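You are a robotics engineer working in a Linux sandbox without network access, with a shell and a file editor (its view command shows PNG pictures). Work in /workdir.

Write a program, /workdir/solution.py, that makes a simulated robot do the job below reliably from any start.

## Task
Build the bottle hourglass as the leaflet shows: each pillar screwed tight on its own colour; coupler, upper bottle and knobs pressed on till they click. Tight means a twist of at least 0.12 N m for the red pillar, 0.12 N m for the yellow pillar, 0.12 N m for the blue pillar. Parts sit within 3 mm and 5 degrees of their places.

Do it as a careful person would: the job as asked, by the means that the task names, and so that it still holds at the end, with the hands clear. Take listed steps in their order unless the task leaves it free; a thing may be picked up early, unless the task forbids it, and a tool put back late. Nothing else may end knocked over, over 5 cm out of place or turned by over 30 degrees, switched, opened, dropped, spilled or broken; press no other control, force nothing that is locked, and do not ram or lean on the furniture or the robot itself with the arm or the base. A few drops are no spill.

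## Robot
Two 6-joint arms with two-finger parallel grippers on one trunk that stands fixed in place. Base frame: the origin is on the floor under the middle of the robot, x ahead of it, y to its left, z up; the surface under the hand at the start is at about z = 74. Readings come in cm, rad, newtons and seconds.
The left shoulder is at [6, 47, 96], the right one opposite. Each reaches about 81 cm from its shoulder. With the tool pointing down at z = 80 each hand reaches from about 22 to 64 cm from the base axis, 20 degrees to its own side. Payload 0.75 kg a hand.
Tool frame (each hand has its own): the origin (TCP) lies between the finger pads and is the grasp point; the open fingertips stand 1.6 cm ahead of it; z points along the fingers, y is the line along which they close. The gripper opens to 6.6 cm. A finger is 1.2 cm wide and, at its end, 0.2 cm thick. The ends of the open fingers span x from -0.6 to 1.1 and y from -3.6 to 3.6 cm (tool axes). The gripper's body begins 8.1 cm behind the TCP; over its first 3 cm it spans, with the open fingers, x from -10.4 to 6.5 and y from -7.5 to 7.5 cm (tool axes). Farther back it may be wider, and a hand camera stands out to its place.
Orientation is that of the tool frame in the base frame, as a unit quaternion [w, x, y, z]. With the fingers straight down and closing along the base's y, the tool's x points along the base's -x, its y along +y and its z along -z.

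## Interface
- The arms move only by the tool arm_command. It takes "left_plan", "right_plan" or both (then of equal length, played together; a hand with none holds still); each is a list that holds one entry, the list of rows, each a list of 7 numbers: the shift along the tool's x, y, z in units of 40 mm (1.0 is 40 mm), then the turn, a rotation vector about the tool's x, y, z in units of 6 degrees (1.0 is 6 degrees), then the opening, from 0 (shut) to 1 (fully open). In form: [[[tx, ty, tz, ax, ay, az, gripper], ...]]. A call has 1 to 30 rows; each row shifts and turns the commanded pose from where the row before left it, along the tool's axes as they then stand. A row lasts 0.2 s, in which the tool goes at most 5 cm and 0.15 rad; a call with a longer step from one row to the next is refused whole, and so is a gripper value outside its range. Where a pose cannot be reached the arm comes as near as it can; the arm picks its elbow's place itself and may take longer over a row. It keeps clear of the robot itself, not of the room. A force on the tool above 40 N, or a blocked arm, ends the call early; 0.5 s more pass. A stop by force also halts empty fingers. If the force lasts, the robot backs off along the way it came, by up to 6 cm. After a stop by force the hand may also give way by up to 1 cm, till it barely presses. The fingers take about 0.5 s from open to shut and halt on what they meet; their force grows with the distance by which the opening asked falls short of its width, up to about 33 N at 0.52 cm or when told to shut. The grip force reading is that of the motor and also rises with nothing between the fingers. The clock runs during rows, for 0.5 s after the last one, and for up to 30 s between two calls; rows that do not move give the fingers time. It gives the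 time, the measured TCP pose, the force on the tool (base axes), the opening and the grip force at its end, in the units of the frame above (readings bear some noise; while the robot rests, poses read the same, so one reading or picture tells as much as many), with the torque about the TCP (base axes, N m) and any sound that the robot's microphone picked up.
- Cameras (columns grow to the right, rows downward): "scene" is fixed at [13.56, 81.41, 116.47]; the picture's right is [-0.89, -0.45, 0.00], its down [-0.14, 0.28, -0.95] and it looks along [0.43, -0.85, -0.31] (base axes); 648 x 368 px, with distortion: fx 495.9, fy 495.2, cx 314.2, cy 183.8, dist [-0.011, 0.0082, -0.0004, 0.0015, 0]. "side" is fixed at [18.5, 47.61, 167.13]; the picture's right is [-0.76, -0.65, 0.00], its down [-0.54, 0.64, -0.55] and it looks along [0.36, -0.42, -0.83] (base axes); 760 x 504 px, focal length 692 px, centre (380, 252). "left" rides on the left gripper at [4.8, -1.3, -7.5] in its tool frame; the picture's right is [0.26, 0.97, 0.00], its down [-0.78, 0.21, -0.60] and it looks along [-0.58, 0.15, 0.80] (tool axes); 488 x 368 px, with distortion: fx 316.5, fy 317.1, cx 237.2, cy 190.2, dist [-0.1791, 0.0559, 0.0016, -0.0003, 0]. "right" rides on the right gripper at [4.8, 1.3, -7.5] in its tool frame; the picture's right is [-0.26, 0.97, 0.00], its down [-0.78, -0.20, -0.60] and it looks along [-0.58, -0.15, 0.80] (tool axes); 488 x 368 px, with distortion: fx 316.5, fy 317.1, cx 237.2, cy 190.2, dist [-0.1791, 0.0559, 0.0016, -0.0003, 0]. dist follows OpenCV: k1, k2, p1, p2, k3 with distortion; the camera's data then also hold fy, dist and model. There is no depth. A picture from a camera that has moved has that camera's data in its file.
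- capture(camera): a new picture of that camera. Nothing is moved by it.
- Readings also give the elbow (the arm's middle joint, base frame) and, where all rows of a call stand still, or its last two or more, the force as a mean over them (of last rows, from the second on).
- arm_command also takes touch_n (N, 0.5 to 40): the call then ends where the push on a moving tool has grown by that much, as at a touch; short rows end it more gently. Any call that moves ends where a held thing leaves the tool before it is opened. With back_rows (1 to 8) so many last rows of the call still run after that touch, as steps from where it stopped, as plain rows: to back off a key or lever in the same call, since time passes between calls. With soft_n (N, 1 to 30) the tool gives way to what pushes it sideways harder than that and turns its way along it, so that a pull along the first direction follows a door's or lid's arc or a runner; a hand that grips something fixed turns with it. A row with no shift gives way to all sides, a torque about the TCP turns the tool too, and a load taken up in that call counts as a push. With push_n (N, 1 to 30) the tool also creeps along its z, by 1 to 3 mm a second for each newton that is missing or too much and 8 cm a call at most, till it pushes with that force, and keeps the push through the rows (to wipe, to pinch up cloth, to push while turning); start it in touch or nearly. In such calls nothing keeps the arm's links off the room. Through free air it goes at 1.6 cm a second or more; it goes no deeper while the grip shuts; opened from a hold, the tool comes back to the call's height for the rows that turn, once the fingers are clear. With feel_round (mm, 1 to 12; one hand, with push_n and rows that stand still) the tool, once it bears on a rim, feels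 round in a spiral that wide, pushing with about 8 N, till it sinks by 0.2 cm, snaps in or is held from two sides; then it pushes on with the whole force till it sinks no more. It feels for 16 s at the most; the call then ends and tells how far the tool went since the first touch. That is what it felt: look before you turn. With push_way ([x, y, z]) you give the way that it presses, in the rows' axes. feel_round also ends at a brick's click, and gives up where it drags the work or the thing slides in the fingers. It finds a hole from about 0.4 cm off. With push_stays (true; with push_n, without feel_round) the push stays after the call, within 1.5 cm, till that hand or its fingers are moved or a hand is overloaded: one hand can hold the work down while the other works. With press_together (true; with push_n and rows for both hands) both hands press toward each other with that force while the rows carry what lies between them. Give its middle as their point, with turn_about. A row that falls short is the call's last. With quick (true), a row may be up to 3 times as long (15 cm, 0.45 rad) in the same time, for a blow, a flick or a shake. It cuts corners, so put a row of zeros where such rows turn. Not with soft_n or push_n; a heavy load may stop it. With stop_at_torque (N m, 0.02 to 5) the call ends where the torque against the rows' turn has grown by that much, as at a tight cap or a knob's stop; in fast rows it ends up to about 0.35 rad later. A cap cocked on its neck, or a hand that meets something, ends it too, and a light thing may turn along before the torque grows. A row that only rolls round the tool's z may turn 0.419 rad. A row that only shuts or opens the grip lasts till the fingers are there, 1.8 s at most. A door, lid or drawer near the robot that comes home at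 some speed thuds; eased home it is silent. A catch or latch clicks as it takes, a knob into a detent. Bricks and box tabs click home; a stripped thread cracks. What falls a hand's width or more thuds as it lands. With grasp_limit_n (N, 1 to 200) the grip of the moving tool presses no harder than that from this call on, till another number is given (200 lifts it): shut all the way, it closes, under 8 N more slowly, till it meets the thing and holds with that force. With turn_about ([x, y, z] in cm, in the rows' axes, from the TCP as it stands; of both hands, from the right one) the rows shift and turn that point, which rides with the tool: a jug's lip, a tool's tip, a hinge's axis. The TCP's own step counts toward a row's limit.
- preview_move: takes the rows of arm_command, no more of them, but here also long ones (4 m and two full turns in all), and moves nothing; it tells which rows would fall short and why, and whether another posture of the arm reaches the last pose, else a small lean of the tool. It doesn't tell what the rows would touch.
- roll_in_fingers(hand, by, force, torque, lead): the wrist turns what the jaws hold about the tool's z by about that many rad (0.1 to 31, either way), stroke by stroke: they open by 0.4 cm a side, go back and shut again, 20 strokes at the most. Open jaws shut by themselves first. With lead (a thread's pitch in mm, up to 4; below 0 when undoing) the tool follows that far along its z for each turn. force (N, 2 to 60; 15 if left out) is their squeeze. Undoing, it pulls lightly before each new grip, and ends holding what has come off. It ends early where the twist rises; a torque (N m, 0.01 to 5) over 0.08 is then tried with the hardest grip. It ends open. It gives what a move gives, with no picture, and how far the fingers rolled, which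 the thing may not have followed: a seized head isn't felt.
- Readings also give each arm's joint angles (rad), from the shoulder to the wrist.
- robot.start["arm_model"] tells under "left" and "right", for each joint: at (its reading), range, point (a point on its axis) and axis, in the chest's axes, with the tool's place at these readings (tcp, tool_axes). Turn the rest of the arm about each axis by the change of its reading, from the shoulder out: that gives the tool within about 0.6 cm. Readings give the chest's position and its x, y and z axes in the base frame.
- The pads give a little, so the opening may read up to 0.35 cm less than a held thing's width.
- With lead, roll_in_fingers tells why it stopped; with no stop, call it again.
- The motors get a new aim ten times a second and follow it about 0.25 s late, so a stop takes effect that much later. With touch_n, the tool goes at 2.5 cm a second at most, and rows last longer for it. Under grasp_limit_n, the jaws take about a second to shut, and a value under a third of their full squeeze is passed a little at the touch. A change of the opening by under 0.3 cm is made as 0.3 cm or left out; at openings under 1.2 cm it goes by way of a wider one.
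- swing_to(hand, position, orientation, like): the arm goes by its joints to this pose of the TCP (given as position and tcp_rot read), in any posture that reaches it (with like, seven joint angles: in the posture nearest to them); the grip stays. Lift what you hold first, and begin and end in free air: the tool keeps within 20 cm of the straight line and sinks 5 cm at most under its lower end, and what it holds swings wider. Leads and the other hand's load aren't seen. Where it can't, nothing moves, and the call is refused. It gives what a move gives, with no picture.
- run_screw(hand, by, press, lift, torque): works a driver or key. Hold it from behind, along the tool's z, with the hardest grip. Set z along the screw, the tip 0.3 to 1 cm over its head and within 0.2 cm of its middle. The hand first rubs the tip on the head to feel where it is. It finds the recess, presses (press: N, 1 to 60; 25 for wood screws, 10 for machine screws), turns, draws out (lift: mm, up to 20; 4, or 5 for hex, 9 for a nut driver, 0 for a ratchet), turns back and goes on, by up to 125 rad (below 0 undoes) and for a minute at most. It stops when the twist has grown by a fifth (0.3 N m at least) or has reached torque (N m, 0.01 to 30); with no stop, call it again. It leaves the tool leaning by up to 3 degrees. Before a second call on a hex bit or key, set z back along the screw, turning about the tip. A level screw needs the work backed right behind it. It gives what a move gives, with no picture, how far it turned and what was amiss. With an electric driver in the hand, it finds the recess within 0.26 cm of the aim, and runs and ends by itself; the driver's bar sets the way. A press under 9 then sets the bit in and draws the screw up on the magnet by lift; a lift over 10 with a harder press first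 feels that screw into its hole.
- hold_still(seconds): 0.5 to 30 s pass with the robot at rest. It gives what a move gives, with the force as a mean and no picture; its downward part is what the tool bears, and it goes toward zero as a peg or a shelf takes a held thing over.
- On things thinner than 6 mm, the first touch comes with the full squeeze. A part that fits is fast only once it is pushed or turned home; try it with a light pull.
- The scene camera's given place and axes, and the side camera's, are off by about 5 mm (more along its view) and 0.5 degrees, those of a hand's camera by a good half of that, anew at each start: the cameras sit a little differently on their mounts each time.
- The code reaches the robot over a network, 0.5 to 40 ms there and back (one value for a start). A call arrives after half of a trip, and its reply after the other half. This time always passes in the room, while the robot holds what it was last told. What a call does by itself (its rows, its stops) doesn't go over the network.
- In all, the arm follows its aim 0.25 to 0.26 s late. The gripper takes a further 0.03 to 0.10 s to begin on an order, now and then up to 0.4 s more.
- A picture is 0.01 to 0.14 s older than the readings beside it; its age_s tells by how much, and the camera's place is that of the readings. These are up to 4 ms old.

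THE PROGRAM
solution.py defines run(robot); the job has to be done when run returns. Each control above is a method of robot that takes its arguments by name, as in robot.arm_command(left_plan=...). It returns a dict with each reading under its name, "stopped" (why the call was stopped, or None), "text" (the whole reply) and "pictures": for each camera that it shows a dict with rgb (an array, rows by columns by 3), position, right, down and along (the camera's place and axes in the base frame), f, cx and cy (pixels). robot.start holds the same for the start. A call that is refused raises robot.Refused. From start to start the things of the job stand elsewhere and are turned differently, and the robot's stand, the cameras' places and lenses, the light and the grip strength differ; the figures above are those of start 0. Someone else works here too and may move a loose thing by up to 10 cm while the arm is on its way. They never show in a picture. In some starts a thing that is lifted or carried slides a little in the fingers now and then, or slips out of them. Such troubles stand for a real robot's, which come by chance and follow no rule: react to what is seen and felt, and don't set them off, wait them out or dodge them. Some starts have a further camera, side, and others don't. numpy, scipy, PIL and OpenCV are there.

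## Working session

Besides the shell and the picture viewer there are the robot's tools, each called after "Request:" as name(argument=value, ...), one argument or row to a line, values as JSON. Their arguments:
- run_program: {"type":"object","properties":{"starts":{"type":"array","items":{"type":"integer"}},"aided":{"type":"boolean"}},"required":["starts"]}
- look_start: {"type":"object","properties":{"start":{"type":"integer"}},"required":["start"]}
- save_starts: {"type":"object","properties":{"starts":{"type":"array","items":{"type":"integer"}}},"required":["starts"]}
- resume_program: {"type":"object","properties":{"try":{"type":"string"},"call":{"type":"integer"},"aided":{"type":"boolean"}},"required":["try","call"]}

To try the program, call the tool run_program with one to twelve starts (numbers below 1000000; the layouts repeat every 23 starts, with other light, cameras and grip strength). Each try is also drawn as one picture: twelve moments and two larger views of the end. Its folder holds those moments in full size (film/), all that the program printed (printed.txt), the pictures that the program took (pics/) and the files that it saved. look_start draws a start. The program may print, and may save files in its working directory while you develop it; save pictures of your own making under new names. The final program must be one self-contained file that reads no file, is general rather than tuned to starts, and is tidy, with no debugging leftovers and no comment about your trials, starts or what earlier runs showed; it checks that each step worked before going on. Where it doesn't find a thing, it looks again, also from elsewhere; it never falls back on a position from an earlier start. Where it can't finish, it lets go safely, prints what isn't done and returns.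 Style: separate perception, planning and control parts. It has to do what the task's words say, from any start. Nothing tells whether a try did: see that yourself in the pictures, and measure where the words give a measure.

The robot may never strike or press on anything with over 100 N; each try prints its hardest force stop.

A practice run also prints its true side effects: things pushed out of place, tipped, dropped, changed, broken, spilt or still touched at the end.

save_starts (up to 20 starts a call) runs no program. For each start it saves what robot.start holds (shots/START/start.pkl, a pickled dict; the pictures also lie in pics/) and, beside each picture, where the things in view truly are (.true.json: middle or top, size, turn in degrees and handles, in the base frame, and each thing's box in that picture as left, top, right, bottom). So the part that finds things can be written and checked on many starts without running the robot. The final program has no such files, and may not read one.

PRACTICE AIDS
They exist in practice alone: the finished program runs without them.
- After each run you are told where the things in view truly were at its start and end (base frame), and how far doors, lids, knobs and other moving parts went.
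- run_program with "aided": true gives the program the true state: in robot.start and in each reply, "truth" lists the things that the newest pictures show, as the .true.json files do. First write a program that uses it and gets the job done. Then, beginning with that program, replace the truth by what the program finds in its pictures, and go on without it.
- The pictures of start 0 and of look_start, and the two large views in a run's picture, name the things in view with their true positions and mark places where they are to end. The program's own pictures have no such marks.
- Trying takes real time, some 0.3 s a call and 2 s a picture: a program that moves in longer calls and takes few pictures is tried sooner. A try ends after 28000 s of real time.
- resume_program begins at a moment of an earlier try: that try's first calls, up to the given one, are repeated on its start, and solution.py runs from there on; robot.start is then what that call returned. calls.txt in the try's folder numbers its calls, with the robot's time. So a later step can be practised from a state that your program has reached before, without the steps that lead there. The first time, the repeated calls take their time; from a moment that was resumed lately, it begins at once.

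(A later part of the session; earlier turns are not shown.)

```bash
cd /workdir; cat src/60_hand.py
```

```text
# ======================================================================================
# Control
# ======================================================================================

class Setback(Exception):
    """A move did not go as planned; the step that made it may be tried again."""


class NoWay(Setback):
    """A move was not begun, since no free way was found for it."""


class Refusal(Setback):
    """The robot did not take a move."""


class JointPlay:
    """How the soft joints trail their aims: they sag, and friction holds them within a band."""

    STIFFNESS = np.array([80, 250, 230, 55, 72, 20])
    # Per joint, in mrad: a constant, the sag per N m, the friction and its rise per N m; then a
    # further constant and friction that hold only round the present posture.
    TYPICAL = np.array([[0, 0, 4.8, 0, 0, 0], [0, 2.92, 2.8, 1.37, 0, 0], [0, 2.5, 5, 1, 0, 0],
                        [0, 25, 2.4, 4, 0, 0], [1, 7, 2.5, 2, 0, 0], [0, 0, 4.3, 0, 0, 0]]) / 1000
    SPREAD = np.array([[1, 1, 2, 1, 1, 1.5], [2, 0.3, 2, 0.3, 2, 1.5], [2, 0.4, 2.5, 0.4, 2, 1.5],
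                       [1, 15, 1, 4, 5, 3], [2, 3, 1, 2, 3, 2], [1, 1, 1.5, 1, 2, 2]]) / 1000
    NOISE = np.array([1.5, 1.8, 2, 5, 4, 5]) / 1000

    def __init__(self, arm):
        self.arm = arm
        self.terms = self.TYPICAL.copy()
        self.covariance = np.array([np.diag(row ** 2) for row in self.SPREAD])

    def features(self, q, way, exerted=0):
        torques, ones = self.arm.gravity_torques(q), np.ones(6)
        return np.c_[ones, torques, -way, -way * np.abs(torques - exerted), ones, -way]

    def aim_for(self, q, way, force=(0, 0, 0)):
        """The aim that brings the joints to q, moving this way, with the hand exerting a force."""
        exerted = self.arm.jacobian(q)[:3].T @ force / 100
        return q - np.sum(self.features(q, way, exerted) * self.terms, axis=1) + exerted / self.STIFFNESS

    def learn(self, q, aim, runs):
        """Takes in the end of a free move, with the signed lengths of the joints' last runs."""
        kept = np.r_[np.ones(4), np.full(2, 0.97 * np.exp(-np.abs(runs).max()))]
        self.terms *= kept
        for j, features in enumerate(self.features(q, np.sign(runs))):
            covariance = self.covariance[j] * np.outer(kept, kept) + np.diag((1 - kept ** 2) * self.SPREAD[j] ** 2)
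            surprise, spread = q[j] - aim[j] - features @ self.terms[j], covariance @ features
            noise = self.NOISE[j] ** 2 + (0.008 * np.exp(-abs(runs[j]) / 0.005)) ** 2 + (surprise / 4) ** 2
            self.terms[j] += spread * surprise / (features @ spread + noise)
            self.covariance[j] = covariance - np.outer(spread, spread) / (features @ spread + noise)


class Hand:
    """Moves one hand to true poses, making up for its arm's sag and friction."""

    FULL_OPENING = 6.6

    def __init__(self, robot, name, start):
        self.robot, self.name = robot, name
        self.arm = ArmModel(name, start)
        self.play = JointPlay(self.arm)
        self.opening = self.FULL_OPENING
        self.way = np.zeros(6)
        self.other = self.held = self.hold = None
        self.gripped, self.way_out, self.heard = 0.0, [], ""
        self.take_readings(start)
        self.aim = self.play.aim_for(self.q, self.way)
        self.goal = self.q

    @property
    def pose(self):
        return self.arm.true_pose(self.q)

    @property
    def load(self):
        if self.held is None:
            return Load(self.opening)
        return Load(self.width, self.held.shape, self.hold, max(tilt_of(self.held.pose), self.held.lean) + 0.1)

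    @property
    def clicked(self):
        return "snap" in self.heard or "click" in self.heard

    def bodies(self):
        return self.arm.bodies(self.q, self.width)

    def take_readings(self, reply):
        """The position reading is finer than the joint readings and is used to sharpen them."""
        q = np.delete(np.array(reply[self.name + "_joint angles"], float), 2)
        jacobian = self.arm.jacobian(q)[:3]
        miss = np.array(reply[self.name + "_position"]) - self.arm.read_pose(q)[:3, 3]
        self.q = q + jacobian.T @ np.linalg.solve(jacobian @ jacobian.T + 30 * np.eye(3), miss)
        self.width = reply[self.name + "_grip_width"]
        self.force = np.array(reply[self.name + "_wrist_force"])
        self.twist = reply[self.name + "_wrist_torque"][2]
        self.reply = reply
        if self.held is not None:
            self.held.pose = self.pose @ self.hold

    def call(self, control, **arguments):
        try:
            self.take_readings(control(**arguments))
        except self.robot.Refused as refusal:
            raise Refusal(f"the {self.name} arm refused a move: {refusal}") from refusal
        self.other.take_readings(self.reply)
        self.heard += str(self.reply.get("heard", ""))
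        if self.reply["stopped"]:
            for hand in (self, self.other):
                hand.aim = hand.goal = hand.q
        for hand in (self, self.other):
            if hand.held is not None and hand.width < max(hand.gripped - 0.6, 0.4 * hand.gripped):
                lost, hand.held = hand.held, None
                lost.pose = resting(lost.shape, np.eye(3), lost.middle, TABLE)
                raise Setback(f"the {lost.name} slipped out of the fingers")
        if self.reply["stopped"]:
            raise Setback(f"the {self.name} arm was {self.reply['stopped']}")
        if "out of reach" in self.reply["text"]:
            self.aim, self.goal = self.play.aim_for(self.q, self.way), self.q
            raise Setback(f"the {self.name} arm fell short")

    def play_aims(self, aims, **options):
        """Sends joint aims as rows, one each."""
        for first in range(0, len(aims), 30):
            rows = []
            for aim in aims[first:first + 30]:
                step = inverse(self.arm.read_pose(self.aim)) @ self.arm.read_pose(aim)
                rows.append([*step[:3, 3] / 4, *turn_vector(step[:3, :3]) / (6 * DEG),
                             self.opening / self.FULL_OPENING])
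                self.aim = aim
            self.call(self.robot.arm_command, **{self.name + "_plan": [np.array(rows).tolist()]}, **options)

    def swing(self, q):
        """Goes to a posture by the joints, in free air; where the robot finds no way itself, it is led by rows."""
        travel = q - self.q
        aim = self.play.aim_for(q, np.sign(travel))
        pose = self.arm.read_pose(aim)
        order = dict(hand=self.name, position=pose[:3, 3].tolist(), like=np.insert(aim, 2, 0).tolist(),
                     orientation=np.roll(Rotation.from_matrix(pose[:3, :3]).as_quat(), 1).tolist())
        try:
            self.call(self.robot.swing_to, **order)
        except Refusal:
            self.play_aims(self.paced(list(np.linspace(self.aim, aim, 20)), 3.0))
            with contextlib.suppress(Refusal):
                self.call(self.robot.swing_to, **order)
        self.aim, self.goal, self.way = aim, q, np.sign(travel)
        if np.abs(self.q - q)[[0, 1, 2, 4]].max() > 0.12:
            self.aim, self.goal = self.arm.nearest_reading(pose, self.q), self.q
            raise Setback(f"the {self.name} arm did not reach its posture")
        self.play.learn(self.q, self.aim, travel)

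    def follow(self, postures, pace=2.5, force=None):
        """Goes through postures at a pace in cm a row; a move without force teaches the model of the play."""
        aims, last, run = [self.aim], self.q, np.zeros(6)
        for q in postures:
            way = np.where(np.abs(q - last) > 0.001, np.sign(q - last), self.way)
            run = np.where(way == self.way, run, 0) + np.abs(q - last)
            self.way, last = way, q
            aims.append(self.play.aim_for(q, way, np.zeros(3) if force is None else force))
        self.play_aims(self.paced(aims, pace))
        self.goal = postures[-1]
        if force is None:
            self.play.learn(self.q, self.aim, self.way * run)

    def paced(self, aims, pace):
        """Spreads a chain of aims over rows that keep to the pace."""
        poses = [self.arm.read_pose(aim) for aim in aims]
        steps = [difference(b, a) for a, b in zip(poses, poses[1:])]
        rows = [max(np.linalg.norm(s[:3]) / pace, np.linalg.norm(s[3:]) / 0.11,
                    np.abs(b - a).max() / 0.2, 0.01) for s, a, b in zip(steps, aims, aims[1:])]
        times = np.r_[0, np.cumsum(rows)]
        ticks = np.linspace(0, times[-1], int(np.ceil(times[-1])) + 1)[1:]
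        return list(np.array([np.interp(ticks, times, column) for column in np.transpose(aims)]).T)

    def move(self, *poses, **options):
        """Goes along straight lines through poses."""
        postures = self.arm.line(self.goal, poses, 0.3)
        if postures is None:
            raise Setback(f"the {self.name} arm cannot follow the line")
        self.follow(postures, **options)

    def poses_at(self, postures, motion=np.eye(4)):
        return [motion @ self.arm.true_pose(q) for q in postures]

    def go_in(self, way_out, motion=np.eye(4)):
        """Enters a tight spot backwards along the postures of a way out, which has moved by a motion."""
        self.way_out = self.poses_at(way_out, motion)
        self.move(*self.way_out[::-1], pace=1.0)

    def withdraw(self):
        """Leaves a tight spot by the way that was laid down for it."""
        if self.way_out:
            nearest = np.argmin([np.linalg.norm(pose[:3, 3] - self.pose[:3, 3]) for pose in self.way_out])
            offset = self.pose @ inverse(self.way_out[nearest])
            self.goal = self.q
            self.move(*[offset @ pose for pose in self.way_out[min(nearest + 1, len(self.way_out) - 1):]], pace=1.0)
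            self.way_out = []

    def home_in(self, pose, tolerance):
        """Corrects the hand's place, if need be twice."""
        for _ in range(2):
            if np.linalg.norm((self.pose - pose)[:3, 3]) > tolerance:
                self.goal = self.q
                self.move(pose, pace=0.6)

    def stirring(self, point):
        """The slight turn about a point of the hand that keeps all joints running while it sinks by 1 cm.

        A joint that barely moves sticks, and the hand then neither finds its way nor gives.
        """
        jacobian = self.arm.jacobian(self.q)
        jacobian[:3] += np.cross(jacobian[3:].T, self.pose[:3, :3] @ point).T
        turns = np.array(list(itertools.product(*np.outer([0.03, 0.03, 0.06], np.linspace(-1, 1, 7)))))
        runs = np.c_[np.tile(-UP, (len(turns), 1)), turns] @ np.linalg.inv(jacobian).T
        doubts = np.linalg.norm(jacobian[:2], axis=0) * 0.004 * np.exp(-np.abs(runs) / 0.01)
        return turns[np.argmin(np.sum(doubts ** 2, axis=1) + turns ** 2 @ [0.8, 0.8, 0.2])]

    def land(self, pose, point, depth):
        """Brings a point of the hand straight down through its place at a pose, and on by a depth.

        It halts just over that place and, if it has strayed, comes down anew.
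        """
        spot, stir = transform(pose, point), self.stirring(point)
        poses = [shifted(turned_about(pose, spot, turn(stir * min(drop, 0.2))), -drop * UP)
                 for drop in (-0.85, -0.55, -0.22, 0.1, depth)]
        for left in reversed(range(5)):
            for stretch, pace in ((poses[:1], 0.8), (poses[1:3], 0.4)):
                self.goal = self.q
                self.move(*stretch, pace=pace)
            stray = (transform(self.pose, point) - spot) * [1, 1, 0]
            say('land', stray, transform(self.pose, point)[2] - spot[2])
            if np.linalg.norm(stray) < 0.09 or not left:
                break
            poses = [shifted(pose, -0.4 * stray) for pose in poses]
        self.move(*poses[3:], pace=0.5, force=np.zeros(3))

    def work_in(self, pose, point, force, sway):
        """Pushes down at a pose with a force, swaying about a point of the hand."""
        spot, stir = transform(pose, point), self.stirring(point)
        self.goal = self.q
        self.move(*[turned_about(pose, spot, turn(stir * sway * side)) for side in (-1, 1, 0)], pace=0.5, force=-force * UP)

    def push(self, pose, force):
        """Pushes straight down at a pose with a force."""
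        q = self.arm.nearest_reading(inverse(self.arm.stand(self.arm.errors)) @ pose, self.q) - self.arm.errors[:6]
        self.way = np.clip(self.arm.jacobian(q)[:3].T @ (-force * UP) / 30, -1, 1)
        self.play_aims(self.paced([self.aim, self.play.aim_for(q, self.way, -force * UP)], 0.4))
        self.goal = self.q

    def relax(self):
        """Lets the joints' aims go back to where the hand stands."""
        self.way, self.goal = np.zeros(6), self.q
        self.play_aims(self.paced([self.aim, self.play.aim_for(self.q, self.way)], 0.8))

    def roll(self, angles):
        """Turns the wrist about the fingers' direction, by one angle a row."""
        self.play_aims([self.aim - np.r_[np.zeros(5), self.arm.side * angle] for angle in np.cumsum(angles)])
        self.goal = np.r_[self.goal[:5], self.q[5]]

    def roll_to(self, angle):
        """Turns the wrist to an angle from its middle."""
        way = angle + self.arm.side * self.aim[5]
        count = int(abs(way) / 0.4) + 1
        self.roll(np.full(count, way / count))

    def grip(self, opening, limit=200):
        self.opening = float(np.clip(opening, 0, self.FULL_OPENING))
        self.play_aims([self.aim] * (3 if limit > 100 else 5), grasp_limit_n=limit)

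    def shoot(self):
        data = self.robot.capture(camera=self.name)["pictures"][self.name]
        fingers = [body for body in self.bodies() if body.name == "finger"]
        return Picture(data, self.arm, self.q, fingers + self.other.bodies())
```

```bash
cd /workdir; cat src/00_head.py src/40_survey.py src/50_planning.py
```

```text
"""Builds the bottle hourglass of the leaflet with two soft-jointed arms and their hand cameras.

Lengths are in cm and angles in rad. A pose is a 4 x 4 matrix in the base frame. The file has
five parts: geometry, models of the parts and the arms, perception, planning and control; the
steps of the leaflet come last.
"""
import contextlib
import copy
import functools
import itertools
from dataclasses import dataclass, field, replace

import cv2
import numpy as np
from scipy.linalg import block_diag
from scipy.ndimage import minimum_filter, uniform_filter1d
from scipy.sparse.csgraph import dijkstra
from scipy.spatial import ConvexHull, KDTree
from scipy.spatial.transform import Rotation



LIKELY, SURE = 0.38, 0.5


def resting(shape, rotation, spot, floor):
    """The pose of a shape that rests on a floor with its middle over a spot."""
    middle = rotation[:, 2] * shape.height / 2
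    return make_pose([spot[0] - middle[0], spot[1] - middle[1], floor - (shape.points @ rotation[2]).min()], rotation)


def floor_under(spot, things):
    on_tray = any(np.all(np.abs(transform(inverse(body.pose), [*spot[:2], TABLE])[:2]) < TRAY.corners[2])
                  for body in things if body.name == "tray floor")
    return TRAY_FLOOR if on_tray else TABLE


def nearest_pictures(pictures, points, count):
    """The pictures that show some of the points, the fullest and nearest first."""
    def worth(picture):
        share = sample(picture.free_view(), picture.project(points)[None], cv2.INTER_NEAREST).mean()
        return share / np.linalg.norm(picture.camera[:3, 3] - points.mean(0)) ** 2

    return [picture for picture in sorted(pictures, key=worth, reverse=True)[:count] if worth(picture) > 0]


def sweep(pictures, shape, rotations, area, step=0.25, tile=8.0):
    """Tries a resting shape all over an area; gives the best score, spot and rotation of each patch."""
    if not rotations:
        return []
    ticks = np.arange(step / 2, tile, step) - tile / 2
    shifts = np.stack(np.meshgrid(ticks, ticks), axis=-1).reshape(-1, 2)
    found = []
    for centre in itertools.product(*[np.arange(low + tile / 2, high + tile / 2, tile) for low, high in area]):
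        corners = at_height(centre + circle(max(tile / 2, shape.radius), 8), TRAY_FLOOR + shape.height / 2)
        chosen = nearest_pictures(pictures, corners, 3)
        scores = np.zeros((len(rotations), len(shifts)))
        for score, rotation in zip(scores, rotations):
            body, counts = Body("trial", shape, resting(shape, rotation, centre, TABLE + 0.3 * (shape is not TRAY))), 20
            for picture in chosen:
                edges = picture.outline(body, 5)
                edges = edges.where(np.linspace(0, len(edges.points) - 1, 40).astype(int))
                pixels, normals = picture.trace(edges)
                slopes = picture.project(edges.points + np.eye(2, 3)[:, None]) - pixels
                spots = pixels[:, None] + shifts @ slopes.transpose(1, 0, 2)
                free = sample(picture.free_view(), spots, cv2.INTER_NEAREST)
                score += np.sum(picture.fits(edges, normals, spots) * free, axis=0)
                counts = counts + free.sum(0)
            score /= counts
        best = scores.max(0).reshape(len(ticks), -1).astype(np.float32)
        for k in np.flatnonzero((best == cv2.dilate(best, np.ones((7, 7)))) & (best > 0.15)):
            found.append((best.flat[k], centre + shifts[k], rotations[scores[:, k].argmax()]))
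    return sorted(found, key=lambda trial: -trial[0])


def evidence(pictures, body, things):
    """How well pictures bear out a body: about 0.2 by chance and 0.4 to 0.8 where it is."""
    total, count = 0.0, 12
    for picture in pictures:
        edges = picture.edges(body, things, 3)
        if len(edges.points):
            pixels, normals = picture.trace(edges)
            total += picture.fits(edges, normals, pixels[:, None] + [[-0.5], [0.5]] * normals[:, None]).max(1).sum()
            count += len(pixels)
    return total / count


def settle(pictures, body, things, spread, reach=6):
    """Fits a body to the pictures that show it best, and gives the evidence for it."""
    chosen = [copy.copy(picture) for picture in nearest_pictures(pictures, transform(body.pose, body.shape.points[::3]), 4)]
    Fit(chosen, [Guess([body], np.array(spread))], things).run(reach)
    return evidence(chosen, body, things)


def overlaps(body, things):
    """Whether a body takes up the room of any of the things; it may stand in the stands."""
    for other in things:
        if other.name == "stand":
            continue
        for a, b in ((body, other), (other, body)):
            points = transform(inverse(b.pose) @ a.pose, a.shape.points)
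            inside = b.shape.distance(points)
            if isinstance(b.shape, Lathe) and b.shape.height < 4:
                inside = np.maximum(np.hypot(*points[:, :2].T) - b.shape.radius,
                                    np.abs(points[:, 2] - b.shape.height / 2) - b.shape.height / 2)
            if inside.min() < -0.15 and np.mean(inside < 0.1) > 0.1 or np.linalg.norm(a.middle - b.middle) < 0.8:
                return True
    return False


def standing_turns(shape):
    return [about_z(angle * DEG) for angle in range(0, 360 // shape.symmetry, 8)]


def lying_turns(shape):
    """The ways in which a turned part can lie; the lower cup tips over its peg onto its rim."""
    count, tilt = 12 if shape.height < 4 else 3 * int(shape.height) + 6, 23 if shape is LOWER_CUP else 90
    return [about_z(k * 2 * np.pi / count) @ about_y(tilt * DEG) for k in range(count) if isinstance(shape, Lathe)]


def candidates(pictures, shape, rotations, area, things, count):
    """The likeliest resting bodies of a shape that are not among the things, each with its evidence."""
    found, stilts = [], 0.9 * (shape is YOKE)
    for _, spot, rotation in sweep(pictures, shape, rotations, area):
        body = Body("", shape, resting(shape, rotation, spot, floor_under(spot, things) + stilts))
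        if len(found) < count and not overlaps(body, things + [other for _, other in found]):
            found.append((settle(pictures, body, things, [0.4, 0.4, 0.03 + stilts, 0.005, 0.005, 0.07]), body))
    return [(score, body) for score, body in found if not overlaps(body, things)]


def find_tray(pictures, side, things):
    """The fittings of the tray on one side, or none if the pictures do not show it."""
    turns = [about_z(angle * DEG) for angle in range(-21, 22, 3)]
    best = SURE, None
    for _, spot, rotation in sweep(pictures, TRAY, turns, [(46, 62), sorted((8 * side, 40 * side))], 0.5)[:3]:
        tray = Body("tray", TRAY, resting(TRAY, rotation, spot, TABLE))
        score = [settle(pictures, tray, things, [0.5, 0.5, 0.03, 0.002, 0.002, 0.05]) for _ in range(2)][-1]
        best = max(best, (score, tray.pose), key=lambda trial: trial[0])
    return [] if best[1] is None else [Body(b.name, b.shape, best[1] @ b.pose) for b in TRAY_FITTINGS[side]]


def find_parts(pictures, parts, area, things):
    """Gives parts the poses that together explain the pictures best; those not found get None."""
    choices = []
    for shape in dict.fromkeys(part.shape for part in parts):
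        alike = [part for part in parts if part.shape is shape]
        found = candidates(pictures, shape, standing_turns(shape), area, things, len(alike) + 2)
        if sum(score > SURE for score, _ in found) < len(alike):
            found += candidates(pictures, shape, lying_turns(shape), area, things, len(alike) + 2)
        found = [(score - LIKELY, body) for score, body in found if score > LIKELY]
        choices.append((alike, list(itertools.combinations(found + [(0, None)] * len(alike), len(alike)))))
    plans = [(0, [])]
    clash = functools.cache(lambda a, b: a is not None and b is not None and overlaps(a, [b]))
    for _, options in choices:
        plans = [(total + sum(score for score, _ in option), bodies + [body for _, body in option])
                 for total, bodies in plans for option in options]
        plans = [plan for plan in plans if not any(clash(*pair) for pair in itertools.combinations(plan[1], 2))]
        plans = sorted(plans, key=lambda plan: -plan[0])[:60]
    for part, body in zip([part for alike, _ in choices for part in alike], plans[0][1]):
        part.pose = None if body is None else body.pose


def examine(pictures, part, things):
    """Fits a loose part to close pictures, trying a small one every way up; gives the share of its edges found."""
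    shape, floor, cameras = part.shape, floor_under(part.middle, things), 1.7 * Fit.CAMERA_SPREAD
    others = [body for body in things if body is not part]
    Fit(pictures, [Guess([part], np.array([0.5, 0.5, 0.15, 0.05, 0.05, 0.05]))], others, cameras).run()
    poses = [part.pose]
    if shape in (KNOB, COUPLER, LOWER_CUP):
        turns = [np.eye(3), about_y(np.pi), *lying_turns(shape)]
        poses += [resting(shape, rotation, part.middle, floor) for rotation in turns]
    trials = [Guess([Body(part.name, shape, pose)], np.array([0.2, 0.2, 0.1, 0.15, 0.15, 0.15])) for pose in poses]
    for guess in trials:
        copies = [copy.copy(picture) for picture in pictures]
        for reach in (6, 1):
            Fit(copies, [guess], others).run(reach)
    best = max(trials, key=lambda guess: np.sum(guess.support - 0.55))
    part.pose = best.bodies[0].pose
    if tilt_of(part.pose) < (15 if shape is KNOB else 4) * DEG:
        part.pose = turned_about(part.pose, part.middle, aligning(part.pose[:3, 2], UP))
    return share_found(best)


# ======================================================================================
# Planning
# ======================================================================================

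# The least gap between a hand and other things: as a rule, and as a last resort.
ROOMY, GRAZING = 0.08, -0.15


@dataclass
class Load:
    """What a hand has between its fingers: their opening, and a shape with its pose in the tool frame."""

    opening: float
    shape: object = None
    pose: np.ndarray = None
    lean: float = np.pi

    def upright(self, tool):
        return self.shape is None or tilt_of(tool @ self.pose) <= self.lean


class Space:
    """The room that one arm has among obstacles. The cage between the pillars is no free air, but it may be entered."""

    FAR, SAFE, FREE = 3.0, 2.2, 1.5
    FOREARM = np.outer(np.arange(4, 32, 3), UP)
    LEVERS = np.array([40, 40, 30, 10, 15, 8])

    def __init__(self, arm, obstacles):
        self.arm, self.bodies = arm, list(obstacles)
        self.obstacles = [(body.shape, inverse(body.pose)) for body in obstacles]
        corners = [transform(body.pose, body.shape.points) for body in obstacles]
        self.low = np.array([c.min(0) for c in corners]) - self.FAR
        self.high = np.array([c.max(0) for c in corners]) + self.FAR

    def solid(self):
        return Space(self.arm, [body for body in self.bodies if body.shape is not CAGE])

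    def gaps(self, postures, load, table=True):
        """The least distance to the obstacles and the table at each posture, up to FAR."""
        cloud, padding = self.arm.gripper.cloud(load.opening)
        if load.shape is not None:
            cloud = np.vstack([cloud, transform(load.pose, load.shape.points)])
        padding = np.r_[padding, np.zeros(len(cloud) - len(padding)), np.full(len(self.FOREARM), 4.5)]
        links = [self.arm.links(q) for q in postures]
        points = np.array([np.vstack([transform(tool, cloud), transform(forearm, self.FOREARM)])
                           for _, forearm, tool in links], np.float32)
        gaps = np.minimum((points[..., 2] - padding).min(1) - TABLE * table, self.FAR)
        lows, highs = points.min(1) - 2, points.max(1) + 2
        for (shape, into), low, high in zip(self.obstacles, self.low, self.high):
            near = np.flatnonzero(np.all((highs > low) & (lows < high), axis=1))
            if len(near):
                within = np.all(np.abs(points[near] - (low + high) / 2) < (high - low) / 2 + padding[:, None], axis=2)
                rows, columns = np.nonzero(within)
                distances = shape.distance(transform(into, points[near[rows], columns])) - padding[columns]
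                np.minimum.at(gaps, near[rows], distances)
        return gaps

    def way_out(self, q, load, lift=0.0, ways=()):
        """The roomiest way from a tight spot into free air: up by `lift`, then along a line or two.

        It gives the least gap on the way and the postures, from q on.
        """
        pose = self.arm.true_pose(q)
        lifted = shifted(pose, lift * UP)
        rise = self.arm.line(q, [lifted]) if lift else []
        if rise is None:
            return -np.inf, []
        rise = [q] + rise
        start, back = self.solid.gaps(rise, Load(load.opening)).min(), -pose[:3, 2]
        flat = unit(back * [1, 1, 0] + 0.05 * UP)
        choices = [[19 * way] for way in (back, unit(back + UP), flat, *ways)]
        best = -np.inf, -np.inf, []
        for shifts in choices + [[26 * UP], [0.7 * flat + UP, 0.7 * flat + 26 * UP]]:
            traced = self.arm.trace(rise[-1], [shifted(lifted, shift) for shift in shifts], 1.2)
            line, gaps, count = [], np.zeros(0), 0
            while not count and gaps.min(initial=np.inf) > max(best[0] - 0.1, 0):
                more = [p for p in itertools.islice(traced, 4) if p is not None]
                if not more:
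                    break
                line, gaps = line + more, np.r_[gaps, self.solid.gaps(more, load)]
                count = next((k + 1 for k in range(max(len(line) - len(more), 1), len(line))
                              if gaps[k] >= self.FREE and self.gaps([line[k]], load)[0] >= self.FREE), 0)
            if count:
                least = min(start, gaps[:count].min())
                merit = min(least, 1.0) + 0.1 * min(gaps[:count].min(), 1.0) - 0.008 * count
                if merit > best[0]:
                    best = merit, least, rise + line[:count]
        return best[1:]

    def swing_path(self, start, end):
        return list(np.linspace(start, end, int(np.abs(end - start) @ self.LEVERS / 2.5) + 2))

    def detours(self, q):
        """Postures like q, drawn up and back."""
        pose = self.arm.read_pose(q)
        inward = unit((self.arm.shoulder - pose[:3, 3]) * [1, 1, 0])
        found = [q]
        for up, back in list(itertools.product((0, 5, 12, 22), (0, 7, 17)))[1:]:
            via = np.r_[self.arm.nearest_reading(shifted(pose, up * UP + back * inward), q)[:3], q[3:]]
            via[4] -= (via[1:3] - q[1:3]).sum() * np.cos(q[3])
            if np.any(via != q) and self.arm.allows(via):
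                found.append(via)
        return found

    def stopovers(self, start, end, load):
        """Raised postures in free air, scattered between two others."""
        low, high = np.minimum(start, end) - 0.3, np.maximum(start, end) + 0.3
        low[[1, 2, 4]], high[[1, 2, 4]] = (-0.4, 1.0, min(low[4], -0.3)), (0.5, 2.2, max(high[4], 0.8))
        found = [q for q in np.random.default_rng(0).uniform(low, high, (400, 6))
                 if self.arm.allows(q) and load.upright(self.arm.true_pose(q))][:60]
        return [q for q, gap in zip(found, self.gaps(found, load)) if gap >= self.FAR][:30] if found else []

    def route(self, start, end, load):
        """The postures to swing through from start to end, or None."""
        ends = [(self.arm.true_pose(q)[:3, 3], gap) for q, gap in zip((start, end), self.gaps([start, end], load))]
        stops = [end] + self.detours(start) + self.detours(end)[1:]

        @functools.cache
        def clear(i, j):
            path = self.swing_path(stops[i], stops[j])
            poses = np.array([self.arm.true_pose(q) for q in path])
            needed = np.minimum(self.SAFE, np.min([min(gap, self.FREE) - 0.3 + 0.15 * np.linalg.norm(
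                poses[:, :3, 3] - place, axis=1) for place, gap in ends], axis=0))
            return (all(map(load.upright, poses)) and np.all(self.gaps(path[::4], load) >= needed[::4])
                    and np.all(self.gaps(path, load) >= needed))

        for _ in range(2):
            lengths = np.abs(np.array(stops)[:, None] - stops) @ self.LEVERS + 15
            for _ in range(250):
                towards, chain = dijkstra(lengths, indices=0, return_predecessors=True)[1], [1]
                while chain[-1] > 0:
                    chain.append(towards[chain[-1]])
                if chain[-1] < 0:
                    break
                legs = [tuple(sorted(leg)) for leg in zip(chain, chain[1:])]
                blocked = next((leg for leg in legs[:1] + legs[::-1] if not clear(*leg)), None)
                if blocked is None:
                    return [stops[k] for k in chain[1:]]
                lengths[blocked] = lengths[blocked[::-1]] = 0
            stops += self.stopovers(start, end, load)
        return None


@dataclass
class Grip:
    """A way to hold a part: the tool's pose in the part's frame, the width there and the opening to come with."""

    pose: np.ndarray
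    width: float
    opening: float
    drawback: float = 0.0


def grips(spot, pitches, width, opening, depth=0.0, azimuth=0.0, across=0.35, drawback=0.0):
    """Grips on a spot of a part, `depth` ahead of the TCP and `across` along its x; the first pitch is liked best."""
    return [Grip(make_pose(spot, leaning(azimuth, pitch * DEG)) @ make_pose([-across, 0, -depth]),
                 width, opening, drawback + 0.004 * abs(pitch - pitches[0])) for pitch in pitches]


@dataclass
class Stance:
    """A posture at a part, with the ways between it and free air, each starting at that posture."""

    merit: float
    q: np.ndarray
    loaded: list
    empty: list


def best_stance(space, shape, pose, grip, lift, opening, ways=(), least=ROOMY):
    """Finds the best turn round a part's axis at which to take it from a pose or leave it there."""
    held = Load(grip.width, shape if grip.width else None, inverse(grip.pose))
    turns = np.arange(shape.symmetry) * 2 * np.pi / shape.symmetry
    postures = [q for angle in turns for q in space.arm.postures(pose @ make_pose(rotation=about_z(angle)) @ grip.pose)
                if abs(q[3]) < 2.4]
    if not postures:
        return None
    gaps = np.minimum(space.solid.gaps(postures, Load(opening)), space.solid.gaps(postures, Load(grip.width)))
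    merits = np.minimum(gaps, 1.0) - [space.arm.strain(q) for q in postures]
    around = Space(space.arm, space.bodies + [Body("part", shape, pose)])
    best = None
    for k in [k for k in np.argsort(-merits) if gaps[k] > least][:6]:
        if best and best.merit > merits[k] - 0.05:
            break
        loaded_gap, loaded = space.way_out(postures[k], held, lift, ways)
        empty_gap, empty = around.way_out(postures[k], Load(opening), 0, ways)
        gap = min(loaded_gap, gaps[k], empty_gap + 0.7)
        merit = min(gap, 1.0) - space.arm.strain(postures[k])
        if min(loaded_gap, empty_gap + 0.15) > least and (best is None or merit > best.merit):
            best = Stance(merit, postures[k], loaded, empty)
    return best


def view_postures(arm, target, distance, swerve, elevation, roll, dodge=9 * DEG):
    """The postures from which the camera looks at a target, swerved from the shoulder's line to it.

    The target lies by `dodge` off the middle of the picture, on the side away from the fingers.
    """
    along = about_z(heading(target - arm.shoulder) + swerve * DEG) @ about_y(elevation * DEG)[:, 0]
    down = unit(UP - along * along[2])
    axes = np.c_[np.cross(down, along), down, along] @ about_z((roll - 15 * arm.side) * DEG) @ turn([-dodge, 0, 0])
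    postures = arm.postures(make_pose(target - distance * along, axes) @ inverse(arm.true_mount()))
    return [q for q in postures if abs(q[3]) < 2.2 and abs(q[5]) < 2.7]


def nearest_view(space, target, least_distance, swerve, elevation, roll, load):
    """The posture in free air that has such a view from the least distance, or None."""
    postures = [q for distance in least_distance * 1.09 ** np.arange(11)
                for q in view_postures(space.arm, target, distance, swerve, elevation, roll)]
    return next((q for q in postures if space.gaps([q], load)[0] > space.SAFE + 0.2), None)
```

```bash
cd /workdir; cat go.sh final.sh; cat exp/dev.py exp/g1.py exp/tail.py; cat tools/says.py; tail -3 solution.py
```

```text
#!/bin/bash
cd /workdir; cat src/[0-8]* exp/dev.py exp/g1.py exp/tail.py > solution.py; echo "UNTIL='$1'" >> solution.py; python -c "import solution"
#!/bin/bash
cd /workdir; cat src/[0-9]* | grep -v -E '^\s*(if .*: )?say\(' > solution.py; python -c "import solution" && grep -c say solution.py; wc -l solution.py


import pickle,io,os,traceback,time
np.set_printoptions(precision=2,suppress=True,linewidth=200)
class DEV: rig=None;robot=None;f=None;npic=0;names=None
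def _names():
    if DEV.names is None:
        N={}
        for k,v in list(globals().items()):
            if isinstance(v,(Lathe,Plate,Convex)): N['S:'+k]=v
        for k,v in PILLARS.items(): N['P:'+k]=v
        for k,sd in (('FRAME_TRAY',1),('BOTTLE_TRAY',-1)):
            for i,b in enumerate(TRAY_FITTINGS[sd]): N['T:%s%d'%(k,i)]=b.shape
        for k,v in list(globals().items()):
            if isinstance(v,type) and v.__module__==Hand.__module__: N['C:'+k]=v
        N['U']=Rig.UNSEEN;DEV.names=N
    return DEV.names
class _P(pickle.Pickler):
    def persistent_id(s,o):
        if o is DEV.robot and o is not None: return 'robot'
        if isinstance(o,Gripper): return 'G:%d'%o.side
        return s.ids.get(id(o))
class _U(pickle.Unpickler):
    def persistent_load(s,k):
        if k=='robot': return DEV.robot
        if k[:2]=='G:': return Gripper(int(k[2:]))
        return _names()[k]
def dumps(o):
    b=io.BytesIO();p=_P(b);p.ids={id(v):k for k,v in _names().items()};p.dump(o);return b.getvalue()
def loads(b): return _U(io.BytesIO(b)).load()
def note(**e):
    if DEV.f is None: DEV.f=open('log.pkl','wb')
    pickle.dump(e,DEV.f);DEV.f.flush()
def say(*a): note(kind='say',text=' '.join(str(x) for x in a),t=DEV.rig.left.reply['t'] if DEV.rig else 0)
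_call=Hand.call
def _logged(self,control,**a):
    try: _call(self,control,**a)
    except Setback as e: say('SETBACK',e);raise
    finally:
        self.reply={k:v for k,v in self.reply.items() if k not in('pictures','truth','arm_model')};self.other.reply=self.reply
        note(kind='swing' if 'position' in a else 'rows',h=self.name,q=self.q,qc=self.q if 'position' in a else self.aim,goal=self.goal,pose=self.pose,r=self.reply)
Hand.call=_logged
_shoot=Hand.shoot
def _shot(self):
    cap=self.robot.capture;got={}
    class Spy:
        Refused=self.robot.Refused
        def capture(s,**a): got.update(cap(**a));return got
    r,self.robot=self.robot,Spy()
    try: P=_shoot(self)
    finally: self.robot=r
    P.index=DEV.npic;P.truth=DEV.truth=got.get('truth');d=got['pictures'][self.name]
    for h in DEV.rig.hands: h.reply={k:v for k,v in h.reply.items() if k not in('pictures','truth','arm_model')}
    note(kind='pic',index=DEV.npic,h=self.name,t=self.reply['t'],pic={k:v for k,v in d.items() if k!='rgb'},truth=got.get('truth'),rig=dumps(DEV.rig));DEV.npic+=1
    return P
Hand.shoot=_shot
_init=Rig.__init__
def _rinit(self,robot):
    DEV.robot=robot;_init(self,robot);DEV.rig=self
Rig.__init__=_rinit
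def checkpoint(tag,obj=None): note(kind='state',tag=tag,t=DEV.rig.left.reply['t'],rig=dumps(DEV.rig),obj=dumps(obj))
def read_log(run):
    f=open(f'/workdir/runs/{run}/log.pkl','rb');o=[]
    while True:
        try: o.append(pickle.load(f))
        except EOFError: return o
def restore(robot,run):
    DEV.robot=robot;e=[e for e in read_log(run) if 'rig' in e and e['t']<=robot.start['t']+0.01][-1]
    rig=DEV.rig=loads(e['rig'])
    for h in rig.hands: h.take_readings(robot.start)
    print('restored',e['kind'],e.get('tag'),e['t'],robot.start['t']);return rig
def tr(truth,name,near=None):
    c=[t for t in truth or [] if name in t['name']]
    if near is not None: c.sort(key=lambda t:np.linalg.norm(np.array(t['centre'])-near))
    return c and (np.array(c[0]['centre']),c[0]['tilt'],c[0]['yaw'])
def true_bodies(truth,M):
    B=[]
    for t in truth:
        n=t['name'];c=np.array(t['centre'],float);R=about_z((t["yaw"]-90*(3<t["tilt"]<177))*DEG)@about_y(t["tilt"]*DEG)
        sh=PILLARS[n.split()[0]] if 'pillar' in n else {'hourglass foot':FOOT,'brass collar':COLLAR,'three-armed yoke':YOKE,'cork cup':LOWER_CUP if t['tilt']<90 else UPPER_CUP,'sand-filled mini bottle':SAND_BOTTLE,'ball knob':KNOB,'neck coupler':COUPLER,'empty mini bottle':EMPTY_BOTTLE}[n]
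        if sh is UPPER_CUP: R=R@about_y(np.pi)
        if sh in(FOOT,YOKE): R=R@about_z(np.pi/2)
        if sh is YOKE: c=c-1.3*R[:,0]
        b=Body(n,sh,M@make_pose(c-R[:,2]*sh.height/2,R));b.tilted=R[2,2]<0.99;B.append(b)
    return B
def truth0(s):
    import glob,json
    o={}
    for f in glob.glob(f'/workdir/shots/{s}/pics/*.true.json'):
        for t in json.load(open(f))['things']: o[t['name'],tuple(t['centre'])]=t
    return list(o.values())
def alignment(rig,start):
    f=tr(truth0(start%23),'foot');p=rig.calibration.places[0];d=wrapped(p[2]-(f[2]+90)*DEG)
    return make_pose([*p[:2],0],about_z(0.5*d))@make_pose([-f[0][0],-f[0][1],0])
def guarded(f):
    def run(robot):
        try: f(robot)
        except Exception as e:
            tb=traceback.format_exc();say('EXC',tb[-420:].replace('\n',' / '))
        say('cpu',time.process_time());checkpoint('end')
    return run
def restore_at(robot,run):
    rig=restore(robot,run)
    for e in read_log(run):
        if 'r' in e and e['r']['t']<=robot.start['t']+0.05: h=getattr(rig,e['h']);h.aim,h.goal=e['qc'],e['goal']
    return rig
def report(rig,tag):
    t=DEV.robot.capture(camera='scene').get('truth') or [];note(kind='capture')
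    f=tr(t,'foot');say('TRUTH',tag,f,[(x['name'][:8],(np.array(x['centre'])-f[0]).round(2).tolist(),x['tilt'])+(x['yaw']-f[2],)*('pillar' in x['name']) for x in t if f and np.linalg.norm(np.array(x['centre'])[:2]-f[0][:2])<8 and 'foot' not in x['name'] and (tag=='all' or any(w in x['name'] for w in tag.split()[:2] if len(w)>2))])
def resume(robot):
    import glob
    DEV.robot=robot;C=[]
    for d in sorted(glob.glob('/workdir/runs/*'))[::-1]:
        if not os.path.exists(d+'/log.pkl') or int(os.path.basename(d)[:3])<28: continue
        try: L=read_log(os.path.basename(d))
        except Exception: continue
        for e in L:
            if e['kind']=='state' and abs(e['t']-robot.start['t'])<2.5 and e['tag']!='end':
                rig=loads(e['rig']);C.append((max(np.abs(np.delete(robot.start[h.name+'_joint angles'],2)-h.q).max() for h in rig.hands),len(C),d,e['tag'],rig))
        if C and min(C)[0]<0.004: break
    miss,_,d,tag,rig=min(C);DEV.rig=rig;print('resumed',d,tag,round(miss,4));assert miss<0.05
    for h in rig.hands: h.take_readings(robot.start)
    for h in rig.hands:
        if h.play.terms.shape[1]==4: o=h.play;h.play=JointPlay(h.arm);h.play.terms[:,:4]=o.terms;h.play.covariance[:,:4,:4]=o.covariance
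    for old,new in zip(rig.parts,leaflet(rig.foot)):
        for k in ('grips','depth','force','clicks','lean','drop','handles')+('seat',)*(old not in rig.frame): setattr(old,k,getattr(new,k))
    return rig,tag
def run(robot):
    rig,tag=resume(robot) if robot.start['t']>5 else (Rig(robot),'start')
    if not hasattr(rig,'chance'): rig.chance=np.random.default_rng(0);rig.loose+=[p for p in rig.parts if p.clicks and p not in rig.frame]
    weak=globals().get('WEAK') and int(robot.start['left_position'][0]*100)%WEAK==0;say('weak',weak)
    for p in rig.parts:
        if p.clicks and weak: p.force=5.5
    S=[('start',None),('surveyed',lambda:(persist(rig,look_round),say('missing',[p.name for p in rig.parts if p.pose is None]))),('calibrated',lambda:(persist(rig,place_foot),say('foot',rig.foot.pose[:2,3],np.array(rig.calibration.surprises).round(0))))]
    for p in rig.parts:
        S+=[('mounted '+p.name,lambda p=p:(persist(rig,fit_up_to,p),report(rig,p.name)))]
    S+=[('clear',lambda:(persist(rig,clear_hands),report(rig,'all')))]
    tag=tag.replace('tight','mounted')
    for name,f in S[[n for n,_ in S].index(tag)+1:]:
        f();checkpoint(name)
        if name==globals().get('UNTIL'): break
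run=guarded(run)
run=guarded(run)
import sys,pickle,glob,re
pat=sys.argv[2] if len(sys.argv)>2 else ''
g=sys.argv[1] if len(sys.argv)>1 and sys.argv[1]!='-' else sorted(glob.glob('/workdir/runs/*'))[-1].split('/')[-1][:3]+'*'
for d in sorted(glob.glob('/workdir/runs/'+g)):
    print('==',d.split('/')[-1]);f=open(d+'/log.pkl','rb');k=-1
    C=[l.split() for l in open(d+'/calls.txt')];C=[(int(c[0]),float(c[1])) for c in C if c and c[0].isdigit()]
    while True:
        try: e=pickle.load(f)
        except EOFError: break
        if e['kind']=='pic': k=e['index']
        x=e['text'] if e['kind']=='say' else '# %s (call %d, pic %d)'%(e['tag'],max([n for n,t in C if t<=e['t']+0.4],default=0),k) if e['kind']=='state' else None
        if x and re.search(pat,x) and not re.match(r'twist 0\.(0|1[0-3]|1 )',x): print('%4.0f'%e['t'],re.sub(r'(\.\d\d)\d+',r'\1',re.sub(r' +',' ',x.replace('array','').replace('np.float64','')))[:450])
run=guarded(run)
UNTIL=''
WEAK=3
```

```bash
cd /workdir; python tools/says.py '056_start115' | awk '$1>=745 && $1<=870' | cut -c1-220
```

```text
 750 took coupler 2.67 2.6 27 0.29
 757 sight [(339, 0.75), (176, 0.58)]
 757 bring [ 0.09 0.06 -0.09 0.01 -0.01 -0. ]
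 766 sight [(1758, 0.77), (403, 0.79), (369, 0.62)]
 771 land [ 0.08 -0. 0. ] 0.26
 772 enter [0. 0. 0.] [ 0.21 -0.06 -0.3 ]
 777 press 5.0 [ 0.12 -0.03 0.44] [0.6 3.3 4.3] 2.64 
 787 sight [(1063, 0.78), (301, 0.74)]
 787 seated coupler 0.74 [-0.03 0.08 0.4 ] 0.44
 798 sight [(600, 0.75)]
 803 sight [(1383, 0.74), (376, 0.51)]
 803 seated coupler 0.50 [-0.02 0.05 0.46] 0.67
 808 land [0.16 0.1 0. ] 0.51
 810 land [0. 0.11 0. ] 0.52
 813 land [-0.04 0.09 0. ] 0.52
 815 land [-0.01 0.06 0. ] 0.51
 829 press 29 [ 0.06 -0.04 -0.11] [-2.9 -7. 35.5] 2.18 
 832 top False
 835 RETRY the coupler does not click
 844 sight [(2058, 0.74), (286, 0.61)]
 844 seated coupler 0.61 [0.03 0.08 0.56] 1.49
 853 RETRY there is no free way for the right hand
 861 sight [(1200, 0.75), (213, 0.66)]
 861 seated coupler 0.66 [0.03 0.06 0.56] 1.46
 866 RETRY there is no free way for the right hand
```

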